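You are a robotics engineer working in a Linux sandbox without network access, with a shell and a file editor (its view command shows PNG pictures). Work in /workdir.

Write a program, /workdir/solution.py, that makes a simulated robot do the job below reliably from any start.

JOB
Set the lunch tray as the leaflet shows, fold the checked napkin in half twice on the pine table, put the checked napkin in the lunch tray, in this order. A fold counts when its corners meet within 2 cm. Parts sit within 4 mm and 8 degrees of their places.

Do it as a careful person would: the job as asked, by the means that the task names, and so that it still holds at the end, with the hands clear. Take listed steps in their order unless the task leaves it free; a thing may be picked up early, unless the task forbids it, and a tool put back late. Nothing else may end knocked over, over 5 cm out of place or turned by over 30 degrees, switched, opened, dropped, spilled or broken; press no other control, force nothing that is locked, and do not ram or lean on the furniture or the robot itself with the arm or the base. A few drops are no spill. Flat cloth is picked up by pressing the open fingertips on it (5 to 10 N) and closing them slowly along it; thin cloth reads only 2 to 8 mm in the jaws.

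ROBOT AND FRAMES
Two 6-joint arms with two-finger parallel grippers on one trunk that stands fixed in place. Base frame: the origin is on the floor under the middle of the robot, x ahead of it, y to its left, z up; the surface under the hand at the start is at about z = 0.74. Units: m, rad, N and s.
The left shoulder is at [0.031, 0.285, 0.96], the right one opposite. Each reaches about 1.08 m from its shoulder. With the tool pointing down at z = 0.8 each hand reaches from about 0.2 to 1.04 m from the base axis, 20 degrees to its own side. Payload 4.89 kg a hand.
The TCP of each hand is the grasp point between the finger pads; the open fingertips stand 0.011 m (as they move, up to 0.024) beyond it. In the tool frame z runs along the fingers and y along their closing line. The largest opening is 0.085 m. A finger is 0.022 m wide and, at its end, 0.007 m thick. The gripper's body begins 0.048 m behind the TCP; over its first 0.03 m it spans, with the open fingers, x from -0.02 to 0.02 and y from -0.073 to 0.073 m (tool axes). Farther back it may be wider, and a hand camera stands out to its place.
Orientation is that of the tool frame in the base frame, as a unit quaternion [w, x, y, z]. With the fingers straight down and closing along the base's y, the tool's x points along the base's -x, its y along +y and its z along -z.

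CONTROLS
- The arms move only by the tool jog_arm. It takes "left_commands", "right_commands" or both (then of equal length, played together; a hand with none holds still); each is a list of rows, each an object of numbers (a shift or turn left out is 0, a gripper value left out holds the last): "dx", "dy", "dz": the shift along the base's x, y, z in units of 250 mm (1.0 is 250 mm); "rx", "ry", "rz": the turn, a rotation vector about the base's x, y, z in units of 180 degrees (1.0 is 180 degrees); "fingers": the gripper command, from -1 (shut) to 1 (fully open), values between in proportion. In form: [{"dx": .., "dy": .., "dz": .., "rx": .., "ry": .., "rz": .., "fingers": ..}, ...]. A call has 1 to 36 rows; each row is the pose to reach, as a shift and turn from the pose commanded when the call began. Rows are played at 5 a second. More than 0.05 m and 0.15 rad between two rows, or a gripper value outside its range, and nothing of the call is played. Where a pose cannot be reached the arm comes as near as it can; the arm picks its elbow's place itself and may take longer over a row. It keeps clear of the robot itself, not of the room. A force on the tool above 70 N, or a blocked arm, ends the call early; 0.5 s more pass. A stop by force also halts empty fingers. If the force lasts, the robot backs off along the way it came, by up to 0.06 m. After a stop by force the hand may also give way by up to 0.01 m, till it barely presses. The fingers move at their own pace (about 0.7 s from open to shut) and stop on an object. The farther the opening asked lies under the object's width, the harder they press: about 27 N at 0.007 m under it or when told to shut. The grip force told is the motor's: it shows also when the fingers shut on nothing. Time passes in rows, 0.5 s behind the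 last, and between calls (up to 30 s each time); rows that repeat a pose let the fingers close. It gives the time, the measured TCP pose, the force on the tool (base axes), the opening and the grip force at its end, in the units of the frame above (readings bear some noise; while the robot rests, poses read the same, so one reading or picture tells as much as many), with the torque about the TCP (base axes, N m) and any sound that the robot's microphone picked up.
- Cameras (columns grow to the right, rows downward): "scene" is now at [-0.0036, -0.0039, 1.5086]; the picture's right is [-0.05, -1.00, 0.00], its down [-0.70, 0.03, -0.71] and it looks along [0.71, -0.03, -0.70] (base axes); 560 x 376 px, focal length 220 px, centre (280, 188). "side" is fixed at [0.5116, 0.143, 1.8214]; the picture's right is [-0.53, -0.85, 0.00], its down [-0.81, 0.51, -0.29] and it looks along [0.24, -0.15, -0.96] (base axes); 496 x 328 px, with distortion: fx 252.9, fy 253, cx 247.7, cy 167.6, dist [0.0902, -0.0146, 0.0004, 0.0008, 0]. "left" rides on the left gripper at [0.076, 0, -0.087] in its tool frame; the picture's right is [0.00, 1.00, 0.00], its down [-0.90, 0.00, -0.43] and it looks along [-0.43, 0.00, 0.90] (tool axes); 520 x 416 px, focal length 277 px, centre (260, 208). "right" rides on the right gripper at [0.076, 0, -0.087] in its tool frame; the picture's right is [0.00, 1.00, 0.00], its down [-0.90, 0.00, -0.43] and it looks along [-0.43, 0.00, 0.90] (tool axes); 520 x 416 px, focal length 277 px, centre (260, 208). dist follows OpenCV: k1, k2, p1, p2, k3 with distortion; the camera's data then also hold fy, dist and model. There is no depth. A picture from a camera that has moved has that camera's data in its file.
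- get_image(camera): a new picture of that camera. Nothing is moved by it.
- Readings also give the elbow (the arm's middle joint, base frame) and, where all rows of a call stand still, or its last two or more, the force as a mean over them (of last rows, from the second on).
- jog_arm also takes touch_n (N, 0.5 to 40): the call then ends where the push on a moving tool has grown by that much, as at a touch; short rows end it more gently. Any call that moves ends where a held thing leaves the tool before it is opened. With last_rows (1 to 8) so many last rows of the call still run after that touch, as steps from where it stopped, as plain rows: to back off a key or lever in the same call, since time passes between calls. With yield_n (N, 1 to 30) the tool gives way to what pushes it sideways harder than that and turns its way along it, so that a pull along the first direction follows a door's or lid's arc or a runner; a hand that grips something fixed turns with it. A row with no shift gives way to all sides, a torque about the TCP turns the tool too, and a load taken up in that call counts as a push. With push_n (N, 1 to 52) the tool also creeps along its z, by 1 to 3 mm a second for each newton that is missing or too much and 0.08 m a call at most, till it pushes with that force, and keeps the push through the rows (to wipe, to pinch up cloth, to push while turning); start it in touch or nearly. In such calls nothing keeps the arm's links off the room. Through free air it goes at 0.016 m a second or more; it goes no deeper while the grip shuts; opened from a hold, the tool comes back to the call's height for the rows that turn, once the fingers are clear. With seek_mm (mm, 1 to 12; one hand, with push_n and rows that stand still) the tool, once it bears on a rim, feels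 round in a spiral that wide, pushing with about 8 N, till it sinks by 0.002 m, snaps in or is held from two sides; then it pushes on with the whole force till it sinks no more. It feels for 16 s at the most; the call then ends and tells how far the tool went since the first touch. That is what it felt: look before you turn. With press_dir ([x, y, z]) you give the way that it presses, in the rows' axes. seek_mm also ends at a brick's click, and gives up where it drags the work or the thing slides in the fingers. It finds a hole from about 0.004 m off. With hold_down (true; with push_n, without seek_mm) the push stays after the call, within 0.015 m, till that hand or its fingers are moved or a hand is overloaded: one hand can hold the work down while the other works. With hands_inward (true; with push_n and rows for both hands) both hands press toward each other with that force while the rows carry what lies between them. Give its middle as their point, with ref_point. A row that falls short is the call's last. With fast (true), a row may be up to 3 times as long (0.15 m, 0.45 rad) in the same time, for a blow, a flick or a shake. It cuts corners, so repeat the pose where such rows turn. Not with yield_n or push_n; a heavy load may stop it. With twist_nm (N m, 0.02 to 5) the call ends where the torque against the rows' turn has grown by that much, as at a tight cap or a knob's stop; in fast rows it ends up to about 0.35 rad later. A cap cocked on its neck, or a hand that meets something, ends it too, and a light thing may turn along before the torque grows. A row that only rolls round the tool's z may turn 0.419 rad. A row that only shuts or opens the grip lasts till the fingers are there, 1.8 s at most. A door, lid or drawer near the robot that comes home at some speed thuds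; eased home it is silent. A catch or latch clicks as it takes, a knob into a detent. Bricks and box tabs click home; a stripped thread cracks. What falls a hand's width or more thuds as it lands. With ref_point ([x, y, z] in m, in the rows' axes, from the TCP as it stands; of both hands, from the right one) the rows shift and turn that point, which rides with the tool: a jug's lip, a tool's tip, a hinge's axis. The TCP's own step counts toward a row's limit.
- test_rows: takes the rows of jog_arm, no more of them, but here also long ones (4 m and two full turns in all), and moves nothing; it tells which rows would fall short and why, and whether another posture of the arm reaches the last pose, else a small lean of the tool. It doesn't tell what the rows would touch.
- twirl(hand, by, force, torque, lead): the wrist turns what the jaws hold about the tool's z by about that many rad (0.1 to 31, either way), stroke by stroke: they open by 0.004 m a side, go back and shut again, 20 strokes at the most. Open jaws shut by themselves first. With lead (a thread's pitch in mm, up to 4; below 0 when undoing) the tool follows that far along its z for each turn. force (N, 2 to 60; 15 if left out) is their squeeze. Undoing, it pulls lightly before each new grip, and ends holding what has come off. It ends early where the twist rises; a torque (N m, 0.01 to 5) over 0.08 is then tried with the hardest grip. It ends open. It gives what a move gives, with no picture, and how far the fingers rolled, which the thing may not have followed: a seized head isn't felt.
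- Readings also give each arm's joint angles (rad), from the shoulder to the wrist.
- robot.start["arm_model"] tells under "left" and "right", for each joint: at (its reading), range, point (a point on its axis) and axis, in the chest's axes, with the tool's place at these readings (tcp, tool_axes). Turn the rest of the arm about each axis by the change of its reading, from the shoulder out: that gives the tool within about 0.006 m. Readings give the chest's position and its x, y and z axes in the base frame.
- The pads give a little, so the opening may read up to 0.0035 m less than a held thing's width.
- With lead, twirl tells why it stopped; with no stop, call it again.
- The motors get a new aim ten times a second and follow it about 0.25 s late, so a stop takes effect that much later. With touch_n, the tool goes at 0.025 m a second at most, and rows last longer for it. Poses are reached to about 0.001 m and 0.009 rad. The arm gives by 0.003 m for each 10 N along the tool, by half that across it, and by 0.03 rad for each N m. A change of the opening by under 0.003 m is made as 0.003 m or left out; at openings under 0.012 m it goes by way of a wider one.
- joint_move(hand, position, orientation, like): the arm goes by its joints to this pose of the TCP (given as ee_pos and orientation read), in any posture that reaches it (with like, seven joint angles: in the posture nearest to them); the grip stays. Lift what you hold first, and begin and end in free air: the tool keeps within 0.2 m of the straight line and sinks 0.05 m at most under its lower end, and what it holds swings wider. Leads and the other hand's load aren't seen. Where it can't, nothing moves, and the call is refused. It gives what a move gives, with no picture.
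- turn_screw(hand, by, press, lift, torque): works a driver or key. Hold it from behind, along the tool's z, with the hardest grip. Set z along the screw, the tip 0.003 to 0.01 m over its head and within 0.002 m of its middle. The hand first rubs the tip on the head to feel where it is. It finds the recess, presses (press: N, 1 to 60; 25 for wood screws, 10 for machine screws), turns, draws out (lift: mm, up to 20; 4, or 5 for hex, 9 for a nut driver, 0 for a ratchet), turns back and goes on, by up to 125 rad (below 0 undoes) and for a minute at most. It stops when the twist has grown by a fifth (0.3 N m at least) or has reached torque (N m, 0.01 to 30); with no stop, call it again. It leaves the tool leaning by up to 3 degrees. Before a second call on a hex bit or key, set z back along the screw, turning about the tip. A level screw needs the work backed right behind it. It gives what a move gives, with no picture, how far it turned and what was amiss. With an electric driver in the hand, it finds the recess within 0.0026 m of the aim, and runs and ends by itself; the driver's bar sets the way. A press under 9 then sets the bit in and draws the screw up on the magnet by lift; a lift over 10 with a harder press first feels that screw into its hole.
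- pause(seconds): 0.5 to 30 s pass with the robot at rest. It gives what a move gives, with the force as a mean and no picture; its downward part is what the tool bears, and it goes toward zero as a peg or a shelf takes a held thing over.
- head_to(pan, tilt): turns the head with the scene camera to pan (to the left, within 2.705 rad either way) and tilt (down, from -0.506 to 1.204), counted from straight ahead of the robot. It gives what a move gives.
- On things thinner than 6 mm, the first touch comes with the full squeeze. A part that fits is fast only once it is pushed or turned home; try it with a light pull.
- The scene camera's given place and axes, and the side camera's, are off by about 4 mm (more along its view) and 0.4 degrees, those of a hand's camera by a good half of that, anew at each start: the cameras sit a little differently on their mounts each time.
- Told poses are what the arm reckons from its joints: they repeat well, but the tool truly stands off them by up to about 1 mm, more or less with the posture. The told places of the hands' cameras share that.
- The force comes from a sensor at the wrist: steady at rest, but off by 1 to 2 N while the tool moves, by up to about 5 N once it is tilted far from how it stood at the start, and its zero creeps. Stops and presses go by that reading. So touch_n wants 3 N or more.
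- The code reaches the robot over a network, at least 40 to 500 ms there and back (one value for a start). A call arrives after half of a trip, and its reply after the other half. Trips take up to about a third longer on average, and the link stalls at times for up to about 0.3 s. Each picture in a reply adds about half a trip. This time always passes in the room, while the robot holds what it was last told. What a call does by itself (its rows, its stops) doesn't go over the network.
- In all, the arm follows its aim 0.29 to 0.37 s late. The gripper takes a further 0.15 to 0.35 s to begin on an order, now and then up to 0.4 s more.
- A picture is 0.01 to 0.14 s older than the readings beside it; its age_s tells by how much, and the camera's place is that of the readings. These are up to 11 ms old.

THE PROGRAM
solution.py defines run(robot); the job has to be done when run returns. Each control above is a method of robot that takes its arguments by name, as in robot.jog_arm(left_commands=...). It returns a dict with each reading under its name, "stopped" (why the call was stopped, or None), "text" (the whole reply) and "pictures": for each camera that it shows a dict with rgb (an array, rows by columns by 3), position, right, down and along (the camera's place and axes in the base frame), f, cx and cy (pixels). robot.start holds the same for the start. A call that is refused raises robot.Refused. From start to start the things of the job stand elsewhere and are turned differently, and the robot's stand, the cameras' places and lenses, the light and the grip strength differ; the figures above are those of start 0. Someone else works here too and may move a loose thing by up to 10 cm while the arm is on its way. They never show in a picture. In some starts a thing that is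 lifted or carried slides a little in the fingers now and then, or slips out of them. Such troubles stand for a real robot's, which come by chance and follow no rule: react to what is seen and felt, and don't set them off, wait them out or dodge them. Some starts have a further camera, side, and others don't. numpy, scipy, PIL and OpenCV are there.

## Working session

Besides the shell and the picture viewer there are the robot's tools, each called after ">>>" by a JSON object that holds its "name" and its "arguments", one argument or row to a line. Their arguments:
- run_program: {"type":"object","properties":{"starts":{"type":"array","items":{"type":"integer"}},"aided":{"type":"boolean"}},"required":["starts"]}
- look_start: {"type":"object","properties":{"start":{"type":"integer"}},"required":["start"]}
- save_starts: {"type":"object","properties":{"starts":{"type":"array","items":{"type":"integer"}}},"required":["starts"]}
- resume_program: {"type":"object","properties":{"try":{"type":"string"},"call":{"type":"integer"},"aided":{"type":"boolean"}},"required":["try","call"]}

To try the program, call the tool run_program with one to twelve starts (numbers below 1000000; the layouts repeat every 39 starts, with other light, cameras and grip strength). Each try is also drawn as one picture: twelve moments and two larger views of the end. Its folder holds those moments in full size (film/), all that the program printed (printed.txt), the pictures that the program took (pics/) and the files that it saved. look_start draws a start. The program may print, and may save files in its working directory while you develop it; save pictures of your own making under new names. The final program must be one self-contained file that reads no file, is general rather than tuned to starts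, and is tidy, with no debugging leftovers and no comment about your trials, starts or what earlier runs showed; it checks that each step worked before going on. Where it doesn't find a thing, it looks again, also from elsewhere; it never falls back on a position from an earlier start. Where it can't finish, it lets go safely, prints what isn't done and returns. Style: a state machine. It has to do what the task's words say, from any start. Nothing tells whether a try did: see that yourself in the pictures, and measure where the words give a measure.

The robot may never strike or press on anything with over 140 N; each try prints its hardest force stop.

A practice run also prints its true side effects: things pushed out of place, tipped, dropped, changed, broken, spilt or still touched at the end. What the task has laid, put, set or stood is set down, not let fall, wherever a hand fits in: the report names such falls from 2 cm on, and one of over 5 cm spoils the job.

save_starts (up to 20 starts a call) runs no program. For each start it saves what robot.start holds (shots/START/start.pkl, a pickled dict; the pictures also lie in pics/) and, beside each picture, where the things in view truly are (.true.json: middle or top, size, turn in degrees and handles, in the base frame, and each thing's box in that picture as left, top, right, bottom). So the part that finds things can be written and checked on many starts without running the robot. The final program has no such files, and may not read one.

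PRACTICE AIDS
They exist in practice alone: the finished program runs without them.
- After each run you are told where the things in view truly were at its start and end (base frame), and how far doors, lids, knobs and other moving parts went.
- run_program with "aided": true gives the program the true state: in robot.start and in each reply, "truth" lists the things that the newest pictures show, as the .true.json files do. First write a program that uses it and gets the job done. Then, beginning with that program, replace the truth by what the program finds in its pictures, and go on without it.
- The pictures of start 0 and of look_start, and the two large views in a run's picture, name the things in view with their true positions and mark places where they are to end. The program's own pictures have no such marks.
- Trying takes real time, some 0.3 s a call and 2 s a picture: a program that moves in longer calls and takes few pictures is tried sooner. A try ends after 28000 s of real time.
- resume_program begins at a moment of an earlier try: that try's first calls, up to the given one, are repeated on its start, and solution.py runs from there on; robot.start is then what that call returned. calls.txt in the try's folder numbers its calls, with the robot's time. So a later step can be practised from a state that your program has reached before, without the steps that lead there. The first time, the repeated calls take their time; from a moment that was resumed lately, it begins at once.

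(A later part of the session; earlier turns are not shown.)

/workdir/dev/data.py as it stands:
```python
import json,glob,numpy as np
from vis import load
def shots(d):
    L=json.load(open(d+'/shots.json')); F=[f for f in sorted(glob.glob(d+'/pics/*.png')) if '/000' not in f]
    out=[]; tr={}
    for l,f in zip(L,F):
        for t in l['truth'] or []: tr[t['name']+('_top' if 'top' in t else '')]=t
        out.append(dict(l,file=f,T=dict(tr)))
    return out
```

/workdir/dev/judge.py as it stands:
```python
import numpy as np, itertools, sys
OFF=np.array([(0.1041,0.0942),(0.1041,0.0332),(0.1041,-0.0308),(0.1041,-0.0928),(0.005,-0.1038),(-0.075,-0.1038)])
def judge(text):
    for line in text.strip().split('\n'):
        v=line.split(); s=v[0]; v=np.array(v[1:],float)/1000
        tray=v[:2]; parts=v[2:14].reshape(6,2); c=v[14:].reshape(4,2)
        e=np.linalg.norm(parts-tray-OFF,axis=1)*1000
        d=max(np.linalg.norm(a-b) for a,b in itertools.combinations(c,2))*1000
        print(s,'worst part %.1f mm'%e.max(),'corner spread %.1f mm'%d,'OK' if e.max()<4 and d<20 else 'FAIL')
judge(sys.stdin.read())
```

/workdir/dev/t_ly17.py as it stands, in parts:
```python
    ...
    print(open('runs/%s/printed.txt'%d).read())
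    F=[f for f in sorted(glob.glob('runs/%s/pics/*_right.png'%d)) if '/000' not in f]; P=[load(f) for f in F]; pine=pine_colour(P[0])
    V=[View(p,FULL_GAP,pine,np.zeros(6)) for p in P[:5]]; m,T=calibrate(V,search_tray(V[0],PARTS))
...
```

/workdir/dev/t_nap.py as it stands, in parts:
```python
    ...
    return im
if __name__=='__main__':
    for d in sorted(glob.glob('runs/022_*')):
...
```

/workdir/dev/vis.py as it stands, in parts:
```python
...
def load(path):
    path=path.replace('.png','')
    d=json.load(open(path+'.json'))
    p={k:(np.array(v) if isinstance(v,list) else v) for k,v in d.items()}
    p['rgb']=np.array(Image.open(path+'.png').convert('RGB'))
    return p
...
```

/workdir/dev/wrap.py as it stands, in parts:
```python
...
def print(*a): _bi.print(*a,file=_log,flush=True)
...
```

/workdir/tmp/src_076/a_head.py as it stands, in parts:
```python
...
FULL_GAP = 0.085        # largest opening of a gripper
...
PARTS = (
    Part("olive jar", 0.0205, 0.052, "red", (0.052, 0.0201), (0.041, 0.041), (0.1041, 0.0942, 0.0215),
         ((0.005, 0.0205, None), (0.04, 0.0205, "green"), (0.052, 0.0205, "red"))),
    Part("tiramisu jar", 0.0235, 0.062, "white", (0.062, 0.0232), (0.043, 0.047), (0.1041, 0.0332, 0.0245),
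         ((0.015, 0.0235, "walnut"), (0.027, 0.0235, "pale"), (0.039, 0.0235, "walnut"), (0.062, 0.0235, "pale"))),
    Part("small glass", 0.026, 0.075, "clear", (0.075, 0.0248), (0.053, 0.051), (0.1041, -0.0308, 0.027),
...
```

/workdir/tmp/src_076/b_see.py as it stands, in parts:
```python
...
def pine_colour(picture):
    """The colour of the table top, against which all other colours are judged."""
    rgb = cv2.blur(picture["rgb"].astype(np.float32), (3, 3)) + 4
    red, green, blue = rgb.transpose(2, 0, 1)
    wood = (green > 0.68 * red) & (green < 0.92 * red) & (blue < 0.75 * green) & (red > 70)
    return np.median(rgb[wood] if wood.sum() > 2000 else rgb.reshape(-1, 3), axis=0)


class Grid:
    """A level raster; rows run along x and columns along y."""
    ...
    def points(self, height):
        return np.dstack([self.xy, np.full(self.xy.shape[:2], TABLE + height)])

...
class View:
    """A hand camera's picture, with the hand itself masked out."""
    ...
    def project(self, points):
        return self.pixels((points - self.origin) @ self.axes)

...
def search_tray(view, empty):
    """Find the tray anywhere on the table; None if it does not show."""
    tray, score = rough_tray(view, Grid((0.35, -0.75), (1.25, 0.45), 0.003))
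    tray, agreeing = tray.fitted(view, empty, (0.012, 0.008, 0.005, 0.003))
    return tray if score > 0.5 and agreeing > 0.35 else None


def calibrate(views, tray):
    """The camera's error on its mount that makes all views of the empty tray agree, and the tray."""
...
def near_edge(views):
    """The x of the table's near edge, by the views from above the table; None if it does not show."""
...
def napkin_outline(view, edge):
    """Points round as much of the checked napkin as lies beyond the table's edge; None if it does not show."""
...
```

>>> {"name": "run_program", "arguments": {
  "starts": [3055,3056,3057,3058,3059,3060,3061,3062,3063,3064,3065,3066]
}}

```text
start 3055: the program ran to its end; ended at 428 s after 170 calls; force stops 0; side effects: none; picture: runs/076_start3055/film.png
truly, at the start (base frame, m): olive jar middle [0.658, 0.061, 0.766], turned -59.0 degrees; tiramisu jar middle [0.656, -0.19, 0.771], turned -35.0 degrees; small glass middle [0.906, -0.266, 0.777], turned 177.0 degrees; lemonade bottle middle [0.748, -0.327, 0.809], turned -121.0 degrees; salt cellar middle [0.971, -0.281, 0.768], turned -143.0 degrees; pepper pot middle [0.741, -0.237, 0.768], turned -125.0 degrees; checked napkin middle [0.825, 0.338, 0.74], its own corners [[0.628, 0.468, 0.741], [0.695, 0.152, 0.741], [1.012, 0.213, 0.741], [0.944, 0.529, 0.741]], 100% lying open; pine table top [0.942, 0.18, 0.74], turned -90.0 degrees; lunch tray top [0.813, -0.023, 0.746], turned -90.0 degrees; red connector middle [0.627, -0.834, 0.748], turned -3.0 degrees
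truly, at the end (base frame, m): olive jar middle [0.949, 0.049, 0.772], turned -67.0 degrees; tiramisu jar middle [0.949, -0.012, 0.777], turned 8.0 degrees; small glass middle [0.949, -0.077, 0.783], turned -131.0 degrees; lemonade bottle middle [0.948, -0.138, 0.815], turned -107.0 degrees; salt cellar middle [0.85, -0.149, 0.774], turned -134.0 degrees; pepper pot middle [0.769, -0.149, 0.774], turned -118.0 degrees; checked napkin middle [0.805, -0.023, 0.749], its own corners [[0.721, -0.106, 0.748], [0.732, -0.104, 0.748], [0.735, -0.102, 0.75], [0.731, -0.098, 0.747]], 27% lying open; pine table top [0.942, 0.18, 0.74], turned -90.0 degrees; lunch tray top [0.813, -0.023, 0.746], turned -90.0 degrees; lunch tray middle [0.844, -0.045, 0.754], turned -90.0 degrees

start 3056: the program ran to its end; ended at 386 s after 172 calls; force stops 0; side effects: none; picture: runs/076_start3056/film.png
truly, at the start (base frame, m): olive jar middle [0.643, -0.15, 0.766], turned -24.0 degrees; tiramisu jar middle [0.734, -0.526, 0.771], turned -43.0 degrees; small glass middle [0.682, -0.435, 0.777], turned 12.0 degrees; lemonade bottle middle [0.861, -0.543, 0.809], turned 162.0 degrees; salt cellar middle [0.969, -0.422, 0.768], turned 113.0 degrees; pepper pot middle [0.9, -0.42, 0.768], turned 61.0 degrees; checked napkin middle [0.784, 0.124, 0.74], its own corners [[0.59, 0.259, 0.741], [0.648, -0.059, 0.741], [0.967, -0.007, 0.741], [0.909, 0.311, 0.741]], 100% lying open; pine table top [0.942, -0.02, 0.74], turned -90.0 degrees; lunch tray top [0.813, -0.223, 0.746], turned -90.0 degrees
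truly, at the end (base frame, m): olive jar middle [0.949, -0.15, 0.772], turned -17.0 degrees; tiramisu jar middle [0.949, -0.212, 0.777], turned 29.0 degrees; small glass middle [0.949, -0.276, 0.783], turned 79.0 degrees; lemonade bottle middle [0.949, -0.337, 0.815], turned 177.0 degrees; salt cellar middle [0.85, -0.35, 0.774], turned 88.0 degrees; pepper pot middle [0.769, -0.349, 0.774], turned 15.0 degrees; checked napkin middle [0.811, -0.22, 0.749], its own corners [[0.727, -0.303, 0.748], [0.736, -0.302, 0.749], [0.724, -0.278, 0.749], [0.746, -0.3, 0.747]], 27% lying open; pine table top [0.942, -0.02, 0.74], turned -90.0 degrees; lunch tray top [0.813, -0.223, 0.746], turned -90.0 degrees; lunch tray middle [0.844, -0.245, 0.754], turned -90.0 degrees
The pepper pot is not in the hand; looking for it.

start 3057: the program ran to its end; ended at 353 s after 159 calls; force stops 0; side effects: none; picture: runs/076_start3057/film.png
truly, at the start (base frame, m): olive jar middle [0.654, 0.051, 0.766], turned -82.0 degrees; tiramisu jar middle [0.619, -0.145, 0.771], turned -15.0 degrees; small glass middle [0.646, -0.315, 0.777], turned 114.0 degrees; lemonade bottle middle [0.823, -0.359, 0.809], turned 42.0 degrees; salt cellar middle [0.771, -0.273, 0.768], turned 55.0 degrees; pepper pot middle [0.635, -0.233, 0.768], turned -136.0 degrees; checked napkin middle [0.813, 0.28, 0.74], its own corners [[0.683, 0.477, 0.741], [0.62, 0.16, 0.741], [0.936, 0.091, 0.741], [0.998, 0.408, 0.741]], 100% lying open; pine table top [0.942, 0.13, 0.74], turned -90.0 degrees; lunch tray top [0.813, -0.073, 0.746], turned -90.0 degrees
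truly, at the end (base frame, m): olive jar middle [0.949, -0.001, 0.772], turned -92.0 degrees; tiramisu jar middle [0.948, -0.062, 0.777], turned -2.0 degrees; small glass middle [0.949, -0.126, 0.783], turned 147.0 degrees; lemonade bottle middle [0.948, -0.187, 0.815], turned 54.0 degrees; salt cellar middle [0.85, -0.198, 0.774], turned 60.0 degrees; pepper pot middle [0.769, -0.199, 0.774], turned -134.0 degrees; checked napkin middle [0.81, -0.072, 0.749], its own corners [[0.728, -0.155, 0.748], [0.737, -0.153, 0.748], [0.74, -0.153, 0.75], [0.738, -0.148, 0.747]], 27% lying open; pine table top [0.942, 0.13, 0.74], turned -90.0 degrees; lunch tray top [0.813, -0.073, 0.746], turned -90.0 degrees; lunch tray middle [0.844, -0.095, 0.754], turned -90.0 degrees; leaflet middle [1.132, 0.055, 0.873], turned -84.0 degrees

start 3058: the program ran to its end; ended at 440 s after 171 calls; force stops 0; side effects: none; picture: runs/076_start3058/film.png
truly, at the start (base frame, m): olive jar middle [0.69, -0.35, 0.766], turned 99.0 degrees; tiramisu jar middle [0.698, -0.135, 0.771], turned -131.0 degrees; small glass middle [0.937, -0.471, 0.777], turned -117.0 degrees; lemonade bottle middle [0.952, -0.383, 0.809], turned -106.0 degrees; salt cellar middle [0.674, -0.265, 0.768], turned -32.0 degrees; pepper pot middle [0.771, -0.473, 0.768], turned -137.0 degrees; checked napkin middle [0.867, 0.175, 0.74], its own corners [[0.702, 0.342, 0.741], [0.701, 0.02, 0.741], [1.024, 0.013, 0.741], [1.024, 0.336, 0.741]], 100% lying open; pine table top [0.992, 0.03, 0.74], turned -90.0 degrees; lunch tray top [0.863, -0.173, 0.746], turned -90.0 degrees; lunch tray middle [0.894, -0.195, 0.754], turned -90.0 degrees
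truly, at the end (base frame, m): olive jar middle [0.998, -0.101, 0.772], turned 100.0 degrees; tiramisu jar middle [0.998, -0.162, 0.777], turned -90.0 degrees; small glass middle [0.999, -0.226, 0.783], turned -73.0 degrees; lemonade bottle middle [0.998, -0.287, 0.815], turned -100.0 degrees; salt cellar middle [0.9, -0.299, 0.774], turned -33.0 degrees; pepper pot middle [0.819, -0.299, 0.774], turned -122.0 degrees; checked napkin middle [0.859, -0.172, 0.749], its own corners [[0.777, -0.254, 0.747], [0.783, -0.252, 0.748], [0.785, -0.25, 0.749], [0.789, -0.248, 0.747]], 27% lying open; pine table top [0.992, 0.03, 0.74], turned -90.0 degrees; lunch tray top [0.863, -0.173, 0.746], turned -90.0 degrees; lunch tray middle [0.894, -0.195, 0.754], turned -90.0 degrees; leaflet middle [1.176, -0.031, 0.873], turned -89.0 degrees

start 3059: the program ran to its end; ended at 383 s after 168 calls; force stops 0; side effects: none; picture: runs/076_start3059/film.png
truly, at the start (base frame, m): olive jar middle [0.569, -0.483, 0.766], turned -28.0 degrees; tiramisu jar middle [0.547, -0.122, 0.771], turned -64.0 degrees; small glass middle [0.558, -0.406, 0.777], turned -90.0 degrees; lemonade bottle middle [0.823, -0.48, 0.809], turned 50.0 degrees; salt cellar middle [0.523, -0.271, 0.768], turned -81.0 degrees; pepper pot middle [0.655, -0.425, 0.768], turned 120.0 degrees; checked napkin middle [0.742, 0.098, 0.74], its own corners [[0.543, 0.225, 0.741], [0.615, -0.09, 0.741], [0.931, -0.024, 0.741], [0.858, 0.291, 0.741]], 100% lying open; pine table top [0.842, -0.02, 0.74], turned -90.0 degrees; lunch tray top [0.713, -0.223, 0.746], turned -90.0 degrees; lunch tray middle [0.744, -0.245, 0.754], turned -90.0 degrees
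truly, at the end (base frame, m): olive jar middle [0.848, -0.151, 0.772], turned -64.0 degrees; tiramisu jar middle [0.849, -0.212, 0.777], turned -30.0 degrees; small glass middle [0.849, -0.275, 0.783], turned -36.0 degrees; lemonade bottle middle [0.848, -0.339, 0.815], turned 61.0 degrees; salt cellar middle [0.75, -0.348, 0.774], turned -92.0 degrees; pepper pot middle [0.67, -0.35, 0.774], turned 128.0 degrees; checked napkin middle [0.711, -0.223, 0.749], its own corners [[0.63, -0.305, 0.748], [0.633, -0.304, 0.749], [0.635, -0.302, 0.75], [0.64, -0.296, 0.747]], 27% lying open; pine table top [0.842, -0.02, 0.74], turned -90.0 degrees; lunch tray top [0.713, -0.223, 0.746], turned -90.0 degrees; lunch tray middle [0.744, -0.245, 0.754], turned -90.0 degrees; leaflet middle [1.039, -0.118, 0.873], turned -103.0 degrees

start 3060: the program ran to its end; ended at 438 s after 170 calls; force stops 0; side effects: none; picture: runs/076_start3060/film.png
truly, at the start (base frame, m): olive jar middle [0.589, -0.348, 0.766], turned 166.0 degrees; tiramisu jar middle [0.544, -0.04, 0.771], turned 24.0 degrees; small glass middle [0.588, -0.421, 0.777], turned -95.0 degrees; lemonade bottle middle [0.789, -0.385, 0.809], turned 47.0 degrees; salt cellar middle [0.706, -0.325, 0.768], turned 158.0 degrees; pepper pot middle [0.531, -0.266, 0.768], turned -74.0 degrees; checked napkin middle [0.695, 0.271, 0.74], its own corners [[0.544, 0.453, 0.741], [0.517, 0.131, 0.741], [0.838, 0.097, 0.741], [0.865, 0.419, 0.741]], 100% lying open; pine table top [0.842, 0.08, 0.74], turned -90.0 degrees; lunch tray top [0.713, -0.123, 0.746], turned -90.0 degrees; lunch tray middle [0.744, -0.145, 0.754], turned -90.0 degrees
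truly, at the end (base frame, m): olive jar middle [0.849, -0.053, 0.772], turned 116.0 degrees; tiramisu jar middle [0.849, -0.112, 0.777], turned 52.0 degrees; small glass middle [0.849, -0.175, 0.783], turned -35.0 degrees; lemonade bottle middle [0.848, -0.238, 0.815], turned 59.0 degrees; salt cellar middle [0.75, -0.25, 0.774], turned 165.0 degrees; pepper pot middle [0.669, -0.25, 0.774], turned -77.0 degrees; checked napkin middle [0.707, -0.125, 0.749], its own corners [[0.622, -0.206, 0.748], [0.629, -0.203, 0.749], [0.635, -0.203, 0.75], [0.631, -0.197, 0.747]], 27% lying open; pine table top [0.842, 0.08, 0.74], turned -90.0 degrees; lunch tray top [0.713, -0.123, 0.746], turned -90.0 degrees; lunch tray middle [0.744, -0.145, 0.754], turned -90.0 degrees; leaflet middle [1.042, 0.009, 0.873], turned -85.0 degrees

start 3061: the program ran to its end; ended at 429 s after 169 calls; force stops 0; side effects: none; picture: runs/076_start3061/film.png
truly, at the start (base frame, m): olive jar middle [0.649, -0.255, 0.766], turned 39.0 degrees; tiramisu jar middle [0.643, -0.132, 0.771], turned -28.0 degrees; small glass middle [0.771, -0.328, 0.777], turned 178.0 degrees; lemonade bottle middle [0.874, -0.414, 0.809], turned -91.0 degrees; salt cellar middle [0.753, -0.405, 0.768], turned -141.0 degrees; pepper pot middle [0.666, -0.332, 0.768], turned -118.0 degrees; checked napkin middle [0.844, 0.235, 0.74], its own corners [[0.653, 0.374, 0.741], [0.705, 0.055, 0.741], [1.025, 0.102, 0.741], [0.972, 0.42, 0.741]], 100% lying open; pine table top [0.942, 0.08, 0.74], turned -90.0 degrees; lunch tray top [0.813, -0.123, 0.746], turned -90.0 degrees; lunch tray middle [0.844, -0.145, 0.754], turned -90.0 degrees
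truly, at the end (base frame, m): olive jar middle [0.948, -0.052, 0.772], turned 1.0 degrees; tiramisu jar middle [0.948, -0.113, 0.777], turned 9.0 degrees; small glass middle [0.949, -0.176, 0.783], turned -148.0 degrees; lemonade bottle middle [0.948, -0.237, 0.815], turned -79.0 degrees; salt cellar middle [0.849, -0.248, 0.774], turned -128.0 degrees; pepper pot middle [0.77, -0.25, 0.774], turned -109.0 degrees; checked napkin middle [0.808, -0.123, 0.75], its own corners [[0.725, -0.205, 0.748], [0.737, -0.203, 0.748], [0.74, -0.202, 0.75], [0.735, -0.201, 0.747]], 27% lying open; pine table top [0.942, 0.08, 0.74], turned -90.0 degrees; lunch tray top [0.813, -0.123, 0.746], turned -90.0 degrees; lunch tray middle [0.844, -0.145, 0.754], turned -90.0 degrees

start 3062: the program ran to its end; ended at 382 s after 163 calls; force stops 0; side effects: none; picture: runs/076_start3062/film.png
truly, at the start (base frame, m): olive jar middle [0.904, -0.374, 0.766], turned 111.0 degrees; tiramisu jar middle [0.664, 0.059, 0.771], turned -63.0 degrees; small glass middle [0.686, -0.266, 0.777], turned 138.0 degrees; lemonade bottle middle [0.858, -0.453, 0.809], turned -159.0 degrees; salt cellar middle [0.703, -0.353, 0.768], turned 30.0 degrees; pepper pot middle [0.7, -0.163, 0.768], turned 128.0 degrees; checked napkin middle [0.837, 0.173, 0.74], its own corners [[0.661, 0.327, 0.741], [0.684, 0.008, 0.741], [1.003, 0.022, 0.741], [0.983, 0.344, 0.741]], 100% lying open; pine table top [0.992, 0.08, 0.74], turned -90.0 degrees; lunch tray top [0.863, -0.123, 0.746], turned -90.0 degrees
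truly, at the end (base frame, m): olive jar middle [0.998, -0.051, 0.772], turned 113.0 degrees; tiramisu jar middle [0.999, -0.112, 0.777], turned -46.0 degrees; small glass middle [1.0, -0.176, 0.783], turned -170.0 degrees; lemonade bottle middle [0.997, -0.237, 0.815], turned -144.0 degrees; salt cellar middle [0.899, -0.249, 0.774], turned 39.0 degrees; pepper pot middle [0.819, -0.25, 0.774], turned 121.0 degrees; checked napkin middle [0.856, -0.123, 0.75], its own corners [[0.778, -0.206, 0.747], [0.781, -0.205, 0.748], [0.783, -0.203, 0.75], [0.789, -0.202, 0.747]], 27% lying open; pine table top [0.992, 0.08, 0.74], turned -90.0 degrees; lunch tray top [0.863, -0.123, 0.746], turned -90.0 degrees; lunch tray middle [0.894, -0.145, 0.754], turned -90.0 degrees; leaflet middle [1.166, 0.014, 0.873], turned -87.0 degrees

start 3063: the program ran to its end; ended at 413 s after 178 calls; force stops 0; side effects: none; picture: runs/076_start3063/film.png
truly, at the start (base frame, m): olive jar middle [0.649, -0.087, 0.766], turned -108.0 degrees; tiramisu jar middle [0.636, 0.004, 0.771], turned -74.0 degrees; small glass middle [0.753, -0.412, 0.777], turned 0.0 degrees; lemonade bottle middle [0.87, -0.406, 0.809], turned 129.0 degrees; salt cellar middle [0.654, -0.192, 0.768], turned -114.0 degrees; pepper pot middle [0.884, -0.285, 0.768], turned -153.0 degrees; checked napkin middle [0.791, 0.272, 0.74], its own corners [[0.611, 0.424, 0.741], [0.639, 0.103, 0.741], [0.961, 0.125, 0.741], [0.932, 0.447, 0.741]], 100% lying open; pine table top [0.942, 0.13, 0.74], turned -90.0 degrees; lunch tray top [0.813, -0.073, 0.746], turned -90.0 degrees; lunch tray middle [0.844, -0.095, 0.754], turned -90.0 degrees
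truly, at the end (base frame, m): olive jar middle [0.949, 0.0, 0.772], turned -108.0 degrees; tiramisu jar middle [0.948, -0.062, 0.777], turned -45.0 degrees; small glass middle [0.949, -0.126, 0.783], turned 67.0 degrees; lemonade bottle middle [0.948, -0.188, 0.815], turned 144.0 degrees; salt cellar middle [0.85, -0.199, 0.774], turned -116.0 degrees; pepper pot middle [0.769, -0.199, 0.774], turned -146.0 degrees; checked napkin middle [0.807, -0.073, 0.749], its own corners [[0.727, -0.156, 0.748], [0.731, -0.153, 0.749], [0.735, -0.153, 0.75], [0.735, -0.147, 0.747]], 27% lying open; pine table top [0.942, 0.13, 0.74], turned -90.0 degrees; lunch tray top [0.813, -0.073, 0.746], turned -90.0 degrees; lunch tray middle [0.844, -0.095, 0.754], turned -90.0 degrees

start 3064: the program ran to its end; ended at 391 s after 170 calls; force stops 0; side effects: none; picture: runs/076_start3064/film.png
truly, at the start (base frame, m): olive jar middle [0.638, -0.05, 0.766], turned -78.0 degrees; tiramisu jar middle [0.63, 0.061, 0.771], turned 172.0 degrees; small glass middle [0.65, -0.145, 0.777], turned 53.0 degrees; lemonade bottle middle [0.931, -0.239, 0.809], turned -145.0 degrees; salt cellar middle [0.811, -0.304, 0.768], turned -176.0 degrees; pepper pot middle [0.699, -0.258, 0.768], turned 54.0 degrees; checked napkin middle [0.833, 0.36, 0.74], its own corners [[0.644, 0.502, 0.741], [0.691, 0.182, 0.741], [1.012, 0.224, 0.741], [0.964, 0.543, 0.741]], 100% lying open; pine table top [0.942, 0.18, 0.74], turned -90.0 degrees; lunch tray top [0.813, -0.023, 0.746], turned -90.0 degrees; lunch tray middle [0.844, -0.045, 0.754], turned -90.0 degrees
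truly, at the end (base frame, m): olive jar middle [0.949, 0.048, 0.772], turned -119.0 degrees; tiramisu jar middle [0.948, -0.012, 0.777], turned -165.0 degrees; small glass middle [0.95, -0.077, 0.783], turned 95.0 degrees; lemonade bottle middle [0.949, -0.139, 0.815], turned -139.0 degrees; salt cellar middle [0.85, -0.149, 0.774], turned -165.0 degrees; pepper pot middle [0.769, -0.15, 0.774], turned 63.0 degrees; checked napkin middle [0.811, -0.022, 0.749], its own corners [[0.731, -0.105, 0.748], [0.734, -0.103, 0.749], [0.739, -0.103, 0.75], [0.74, -0.096, 0.747]], 26% lying open; pine table top [0.942, 0.18, 0.74], turned -90.0 degrees; lunch tray top [0.813, -0.023, 0.746], turned -90.0 degrees; lunch tray middle [0.844, -0.045, 0.754], turned -90.0 degrees

start 3065: the program ran to its end; ended at 432 s after 168 calls; force stops 0; side effects: none; picture: runs/076_start3065/film.png
truly, at the start (base frame, m): olive jar middle [0.603, -0.427, 0.766], turned -148.0 degrees; tiramisu jar middle [0.547, -0.053, 0.771], turned 22.0 degrees; small glass middle [0.655, -0.333, 0.777], turned -47.0 degrees; lemonade bottle middle [0.728, -0.435, 0.809], turned -79.0 degrees; salt cellar middle [0.855, -0.348, 0.768], turned -61.0 degrees; pepper pot middle [0.561, -0.247, 0.768], turned 19.0 degrees; checked napkin middle [0.699, 0.261, 0.74], its own corners [[0.514, 0.406, 0.741], [0.554, 0.086, 0.741], [0.875, 0.12, 0.741], [0.835, 0.44, 0.741]], 100% lying open; pine table top [0.842, 0.08, 0.74], turned -90.0 degrees; lunch tray top [0.713, -0.123, 0.746], turned -90.0 degrees; lunch tray middle [0.744, -0.145, 0.754], turned -90.0 degrees
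truly, at the end (base frame, m): olive jar middle [0.848, -0.052, 0.772], turned -124.0 degrees; tiramisu jar middle [0.849, -0.112, 0.777], turned 51.0 degrees; small glass middle [0.849, -0.176, 0.783], turned 13.0 degrees; lemonade bottle middle [0.848, -0.239, 0.815], turned -63.0 degrees; salt cellar middle [0.749, -0.249, 0.774], turned -54.0 degrees; pepper pot middle [0.67, -0.249, 0.774], turned 13.0 degrees; checked napkin middle [0.707, -0.125, 0.749], its own corners [[0.627, -0.205, 0.748], [0.627, -0.203, 0.749], [0.63, -0.202, 0.75], [0.635, -0.197, 0.747]], 27% lying open; pine table top [0.842, 0.08, 0.74], turned -90.0 degrees; lunch tray top [0.713, -0.123, 0.746], turned -90.0 degrees; lunch tray middle [0.744, -0.145, 0.754], turned -90.0 degrees

start 3066: the program ran to its end; ended at 436 s after 159 calls; force stops 0; side effects: none; picture: runs/076_start3066/film.png
truly, at the start (base frame, m): olive jar middle [0.539, -0.182, 0.766], turned 23.0 degrees; tiramisu jar middle [0.544, -0.001, 0.771], turned -44.0 degrees; small glass middle [0.655, -0.274, 0.777], turned -80.0 degrees; lemonade bottle middle [0.764, -0.302, 0.809], turned -69.0 degrees; salt cellar middle [0.544, -0.077, 0.768], turned 98.0 degrees; pepper pot middle [0.544, -0.273, 0.768], turned 139.0 degrees; checked napkin middle [0.725, 0.272, 0.74], its own corners [[0.548, 0.429, 0.741], [0.569, 0.107, 0.741], [0.892, 0.121, 0.741], [0.871, 0.444, 0.741]], 100% lying open; pine table top [0.842, 0.13, 0.74], turned -90.0 degrees; lunch tray top [0.713, -0.073, 0.746], turned -90.0 degrees; lunch tray middle [0.744, -0.095, 0.754], turned -90.0 degrees
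truly, at the end (base frame, m): olive jar middle [0.849, -0.001, 0.772], turned 20.0 degrees; tiramisu jar middle [0.848, -0.062, 0.777], turned -39.0 degrees; small glass middle [0.849, -0.126, 0.783], turned -29.0 degrees; lemonade bottle middle [0.849, -0.188, 0.815], turned -61.0 degrees; salt cellar middle [0.749, -0.198, 0.774], turned 83.0 degrees; pepper pot middle [0.669, -0.199, 0.774], turned 140.0 degrees; checked napkin middle [0.711, -0.074, 0.749], its own corners [[0.629, -0.156, 0.748], [0.635, -0.154, 0.749], [0.639, -0.154, 0.75], [0.637, -0.146, 0.747]], 27% lying open; pine table top [0.842, 0.13, 0.74], turned -90.0 degrees; lunch tray top [0.713, -0.073, 0.746], turned -90.0 degrees; lunch tray middle [0.744, -0.095, 0.754], turned -90.0 degrees
```

```bash
cd /workdir && python3 dev/judge.py <<E
3055 844 -45 949 49 949 -12 949 -77 948 -138 850 -149 769 -149 721 -106 732 -104 735 -102 731 -98
3056 844 -245 949 -150 949 -212 949 -276 949 -337 850 -350 769 -349 727 -303 736 -302 724 -278 746 -300
3057 844 -95 949 -1 948 -62 949 -126 948 -187 850 -198 769 -199 728 -155 737 -153 740 -153 738 -148
3058 894 -195 998 -101 998 -162 999 -226 998 -287 900 -299 819 -299 777 -254 783 -252 785 -250 789 -248
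3059 744 -245 848 -151 849 -212 849 -275 848 -339 750 -348 670 -350 630 -305 633 -304 635 -302 640 -296
3060 744 -145 849 -53 849 -112 849 -175 848 -238 750 -250 669 -250 622 -206 629 -203 635 -203 631 -197
3061 844 -145 948 -52 948 -113 949 -176 948 -237 849 -248 770 -250 725 -205 737 -203 740 -202 735 -201
3062 894 -145 998 -51 999 -112 1000 -176 997 -237 899 -249 819 -250 778 -206 781 -205 783 -203 789 -202
3063 844 -95 949 0 948 -62 949 -126 948 -188 850 -199 769 -199 727 -156 731 -153 735 -153 735 -147
3064 844 -45 949 48 948 -12 950 -77 949 -139 850 -149 769 -150 731 -105 734 -103 739 -103 740 -96
3065 744 -145 848 -52 849 -112 849 -176 848 -239 749 -249 670 -249 627 -205 627 -203 630 -202 635 -197
3066 744 -95 849 -1 848 -62 849 -126 849 -188 749 -198 669 -199 629 -156 635 -154 639 -154 637 -146
E
cat runs/076_start3056/calls.txt | tail -75 | cut -c1-150; ls runs/076_start3056/pics | tail -25
```

```text
3055 worst part 1.5 mm corner spread 14.6 mm OK
3056 worst part 1.6 mm corner spread 31.1 mm FAIL
3057 worst part 1.3 mm corner spread 12.2 mm OK
3058 worst part 1.0 mm corner spread 13.4 mm OK
3059 worst part 1.6 mm corner spread 13.5 mm OK
3060 worst part 2.4 mm corner spread 13.3 mm OK
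3061 worst part 1.6 mm corner spread 15.3 mm OK
3062 worst part 1.9 mm corner spread 11.7 mm OK
3063 worst part 1.2 mm corner spread 12.0 mm OK
3064 worst part 2.2 mm corner spread 12.7 mm OK
3065 worst part 1.2 mm corner spread 11.3 mm OK
3066 worst part 0.9 mm corner spread 12.8 mm OK
98 179.2 s get_image
99 180.9 s jog_arm
100 184.5 s jog_arm
101 184.6 s get_image
102 186.3 s jog_arm
103 186.4 s get_image
104 187.7 s jog_arm
105 192.9 s jog_arm
106 194.6 s jog_arm
107 196.0 s jog_arm
108 196.1 s get_image
109 198.4 s jog_arm
110 198.5 s get_image
111 199.5 s jog_arm
112 202.4 s jog_arm
113 202.5 s get_image
114 210.5 s jog_arm
115 211.4 s jog_arm
116 211.5 s get_image
117 215.4 s jog_arm
118 216.9 s jog_arm
119 225.2 s jog_arm
120 232.7 s jog_arm
121 238.2 s jog_arm
122 240.0 s jog_arm
123 241.7 s jog_arm
124 243.3 s jog_arm
125 248.0 s jog_arm
126 253.5 s jog_arm
127 253.5 s get_image
128 261.6 s jog_arm
129 261.6 s get_image
130 265.8 s jog_arm
131 269.1 s jog_arm
132 272.0 s jog_arm
133 274.4 s jog_arm
134 274.5 s get_image
135 277.2 s jog_arm
136 277.3 s get_image
137 282.6 s jog_arm
138 284.7 s jog_arm
139 286.5 s jog_arm
140 288.0 s jog_arm
141 291.9 s jog_arm
142 299.5 s jog_arm
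143 299.6 s get_image
144 302.4 s jog_arm
145 302.5 s get_image
146 307.6 s jog_arm
147 309.0 s jog_arm
148 311.3 s jog_arm
149 319.2 s jog_arm
150 321.4 s jog_arm
151 325.7 s jog_arm
152 328.2 s jog_arm
153 328.2 s get_image
154 330.9 s jog_arm
155 331.0 s get_image
156 339.0 s jog_arm
157 340.3 s jog_arm
158 340.3 s get_image
159 344.5 s jog_arm
160 348.0 s jog_arm
161 352.5 s jog_arm
162 360.4 s jog_arm
163 364.4 s jog_arm
164 366.1 s jog_arm
165 368.0 s jog_arm
166 369.4 s jog_arm
167 374.5 s jog_arm
168 382.4 s jog_arm
169 383.8 s jog_arm
170 383.9 s get_image
171 385.6 s jog_arm
172 385.6 s get_image
137_right.png
141_right.json
141_right.png
155_right.json
155_right.png
157_right.json
157_right.png
163_right.json
163_right.png
165_right.json
165_right.png
173_right.json
173_right.png
176_right.json
176_right.png
185_right.json
185_right.png
187_right.json
187_right.png
191_right.json
191_right.png
205_right.json
205_right.png
207_right.json
207_right.png
```

View /workdir/runs/076_start3056/film.png

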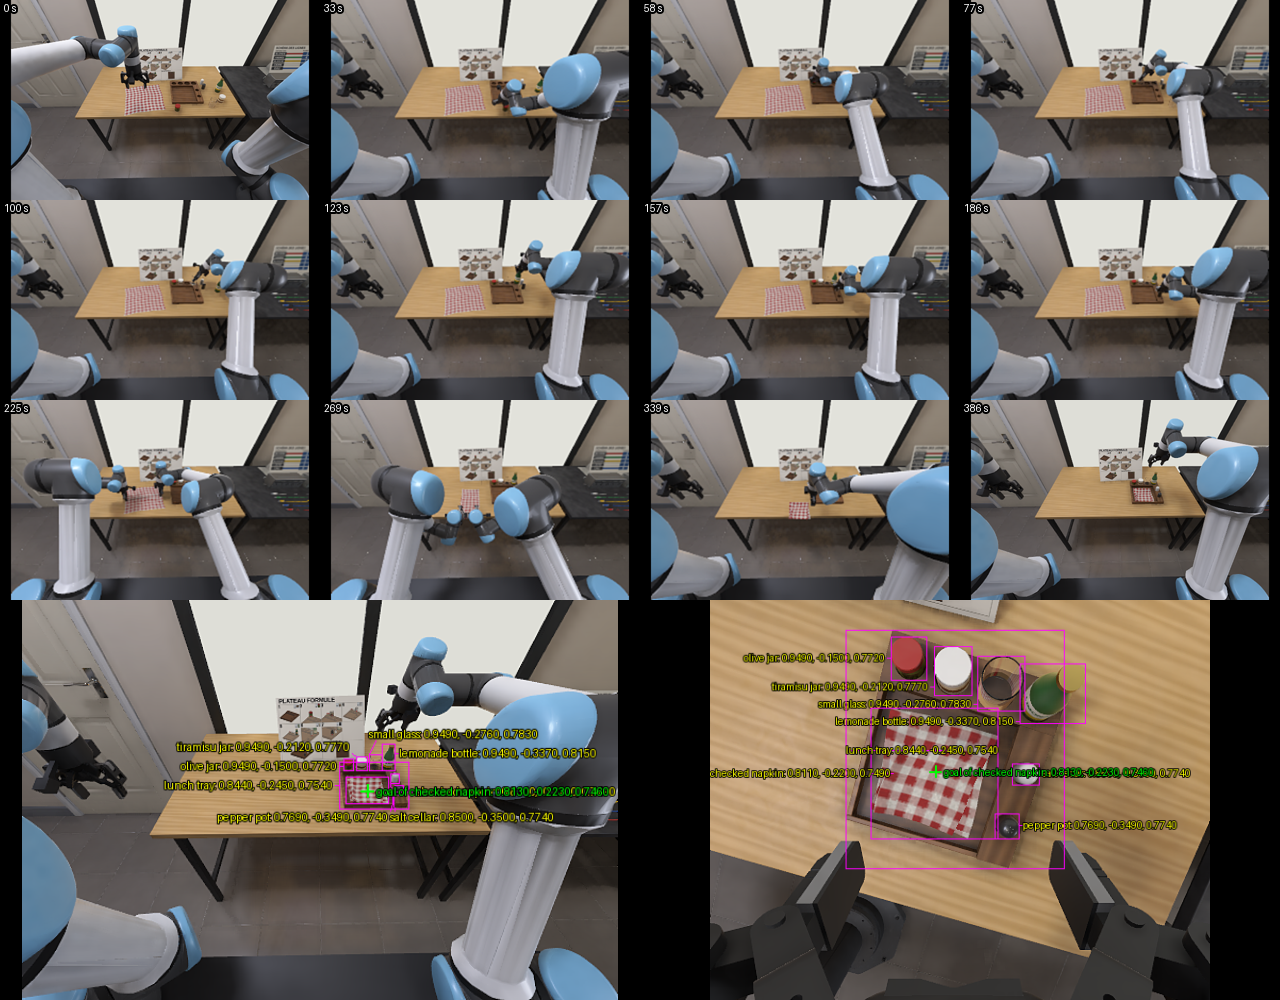

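```bash
cd /workdir && python3 - <<'E'
import cv2,glob,numpy as np
F=sorted(glob.glob('runs/076_start3056/pics/*_right.png'))[-12:]
ims=[]
for f in F:
    im=cv2.imread(f); cv2.putText(im,f[-13:],(5,20),0,0.6,(0,255,255),2); ims.append(im)
print(F)
cv2.imwrite('tmp/v1.png',np.vstack([np.hstack(ims[i:i+3]) for i in (0,3)]))
cv2.imwrite('tmp/v2.png',np.vstack([np.hstack(ims[i:i+3]) for i in (6,9)]))
E
```

```text
['runs/076_start3056/pics/141_right.png', 'runs/076_start3056/pics/155_right.png', 'runs/076_start3056/pics/157_right.png', 'runs/076_start3056/pics/163_right.png', 'runs/076_start3056/pics/165_right.png', 'runs/076_start3056/pics/173_right.png', 'runs/076_start3056/pics/176_right.png', 'runs/076_start3056/pics/185_right.png', 'runs/076_start3056/pics/187_right.png', 'runs/076_start3056/pics/191_right.png', 'runs/076_start3056/pics/205_right.png', 'runs/076_start3056/pics/207_right.png']
```

View /workdir/tmp/v1.png

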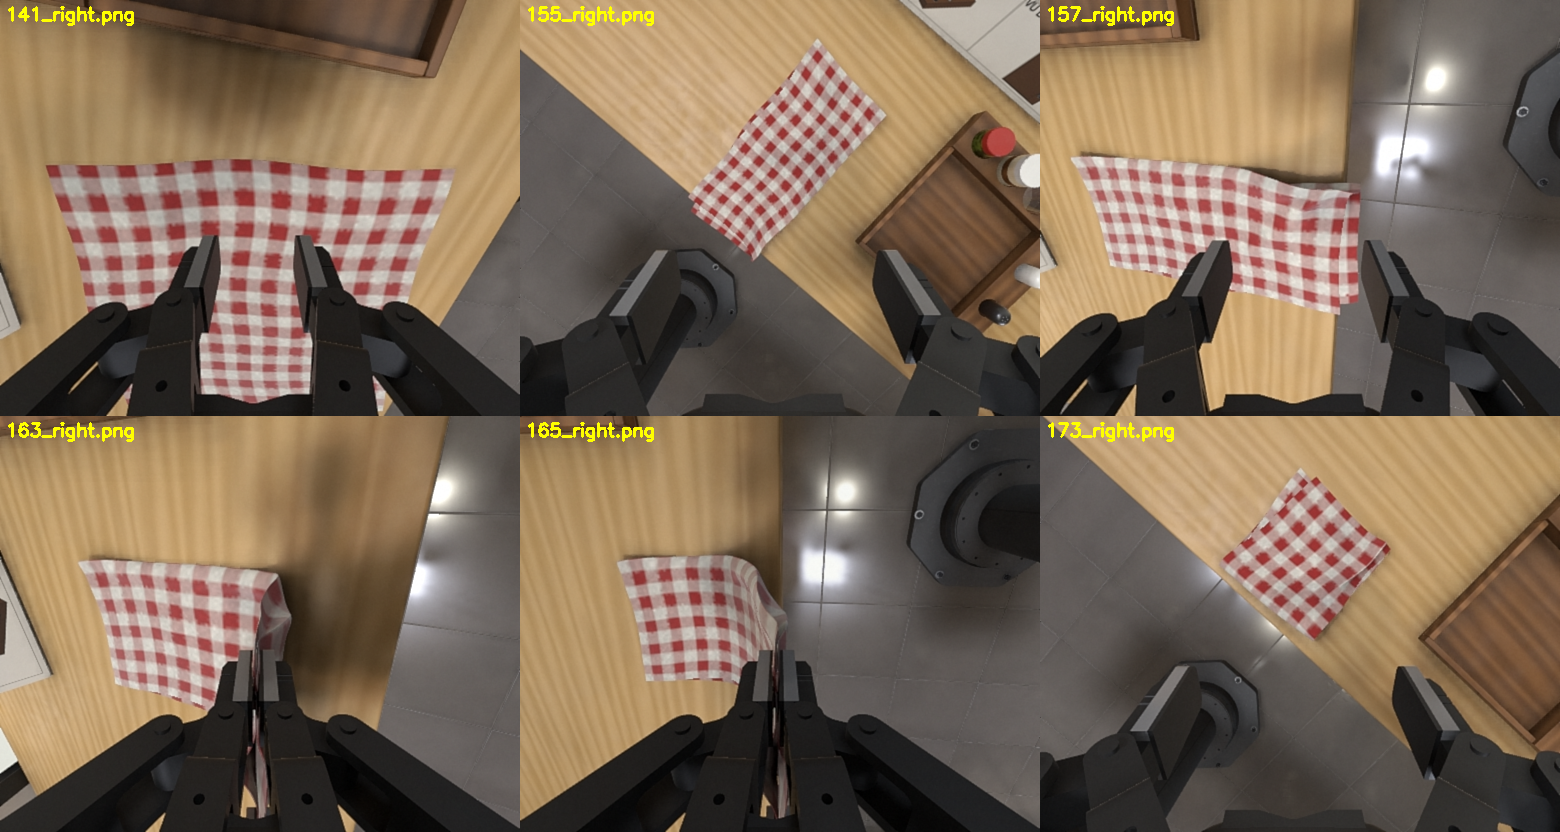

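View /workdir/tmp/v2.png

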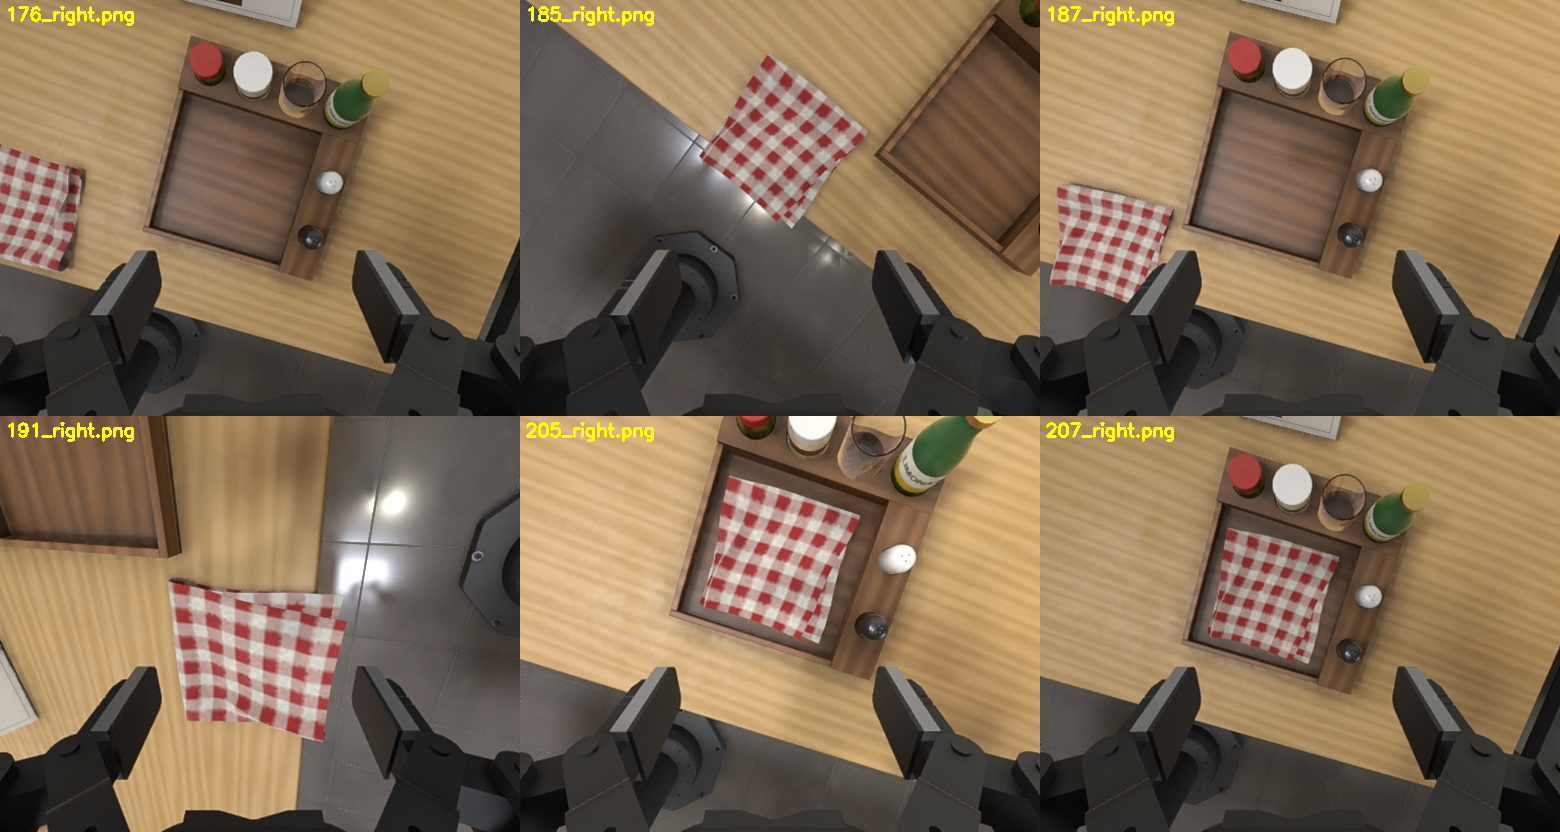

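```bash
cd /workdir && sed -n 1,25p dev/t_nap.py; cat > dev/t_rect.py <<'E'
import sys; sys.path.insert(0,'dev')
from t_nap import *
def rect(d,ks,scale=0.0007):
    F=[f for f in sorted(glob.glob('runs/%s/pics/*_right.png'%d)) if '/000' not in f]; P=[load(f) for f in F]; pine=pine_colour(P[0])
    V=[View(p,FULL_GAP,pine,np.zeros(6)) for p in P[:5]]; m,T=calibrate(V,search_tray(V[0],PARTS)); edge=near_edge(V)
    out=[]
    for k in ks:
        v=View(P[k],0.06,pine,m)
        o=napkin_outline(v,edge); c=(o.min(0)+o.max(0))/2
        g=Grid(c[:2]-[0.19,0.13],c[:2]+[0.19,0.13],scale)
        im=cv2.remap(P[k]['rgb'],v.project(g.points(0.002)).astype(np.float32),None,cv2.INTER_CUBIC)[::-1,::-1,::-1].copy()[:540,:370]
        cv2.putText(im,d[-4:]+' '+F[k][-13:-10],(5,20),0,0.6,(0,255,255),2); out.append(im)
    return out
if __name__=='__main__':
    ks=eval(sys.argv[1])
    rows=[np.hstack(rect(d,ks)) for d in sys.argv[2:]]
    cv2.imwrite('tmp/v1.png',np.vstack(rows))
E
python3 dev/t_rect.py "(-11,-10,-7,-5)" 076_start3056 076_start3057
```

```text
import sys,glob,time; sys.path.insert(0,'dev')
exec(open('src/a_head.py').read()+open('src/b_see.py').read())
from data import *
from PIL import Image
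np.set_printoptions(precision=1,suppress=True,linewidth=200)
def views(d,mount=np.zeros(6)):
    sh=[s for s in shots(d) if s['cam']=='right']; P=[load(s['file']) for s in sh]; pine=pine_colour(P[0])
    return sh,[View(p,s['gap'],pine,mount) for p,s in zip(P,sh)]
def draw(v,o):
    im=v.picture['rgb'].copy()
    if o is not None: cv2.polylines(im,[v.project(o+0.002*Z).round().astype(np.int32)],True,(0,255,255))
    return im
if __name__=='__main__':
    for d in sorted(glob.glob('runs/022_*')):
        sh,V=views(d); T=search_tray(V[0],PARTS); m,T=calibrate(V[:5],T)
        print(d[-4:],'%.1f'%(1000*(near_edge(V[:5])-sh[3]['T']['pine table_top']['top'][0]+0.355)),(T.centre-np.array(sh[3]['T']['pine table_top']['top'])+[0.098,0.225,0])*1000)
    ims=[]
    for d in sorted(glob.glob('runs/020_*')):
        sh,V=views(d); t=time.time(); o=napkin_outline(V[1]); S=Sheet(o); print((S.corners-sh[1]['T']['checked napkin']['own_corners'])[:,:2].ravel()*1000,S.length,S.width,S.filled,time.time()-t); ims.append(draw(V[1],o))
    Image.fromarray(np.hstack(ims)).save('tmp/a.png')
```

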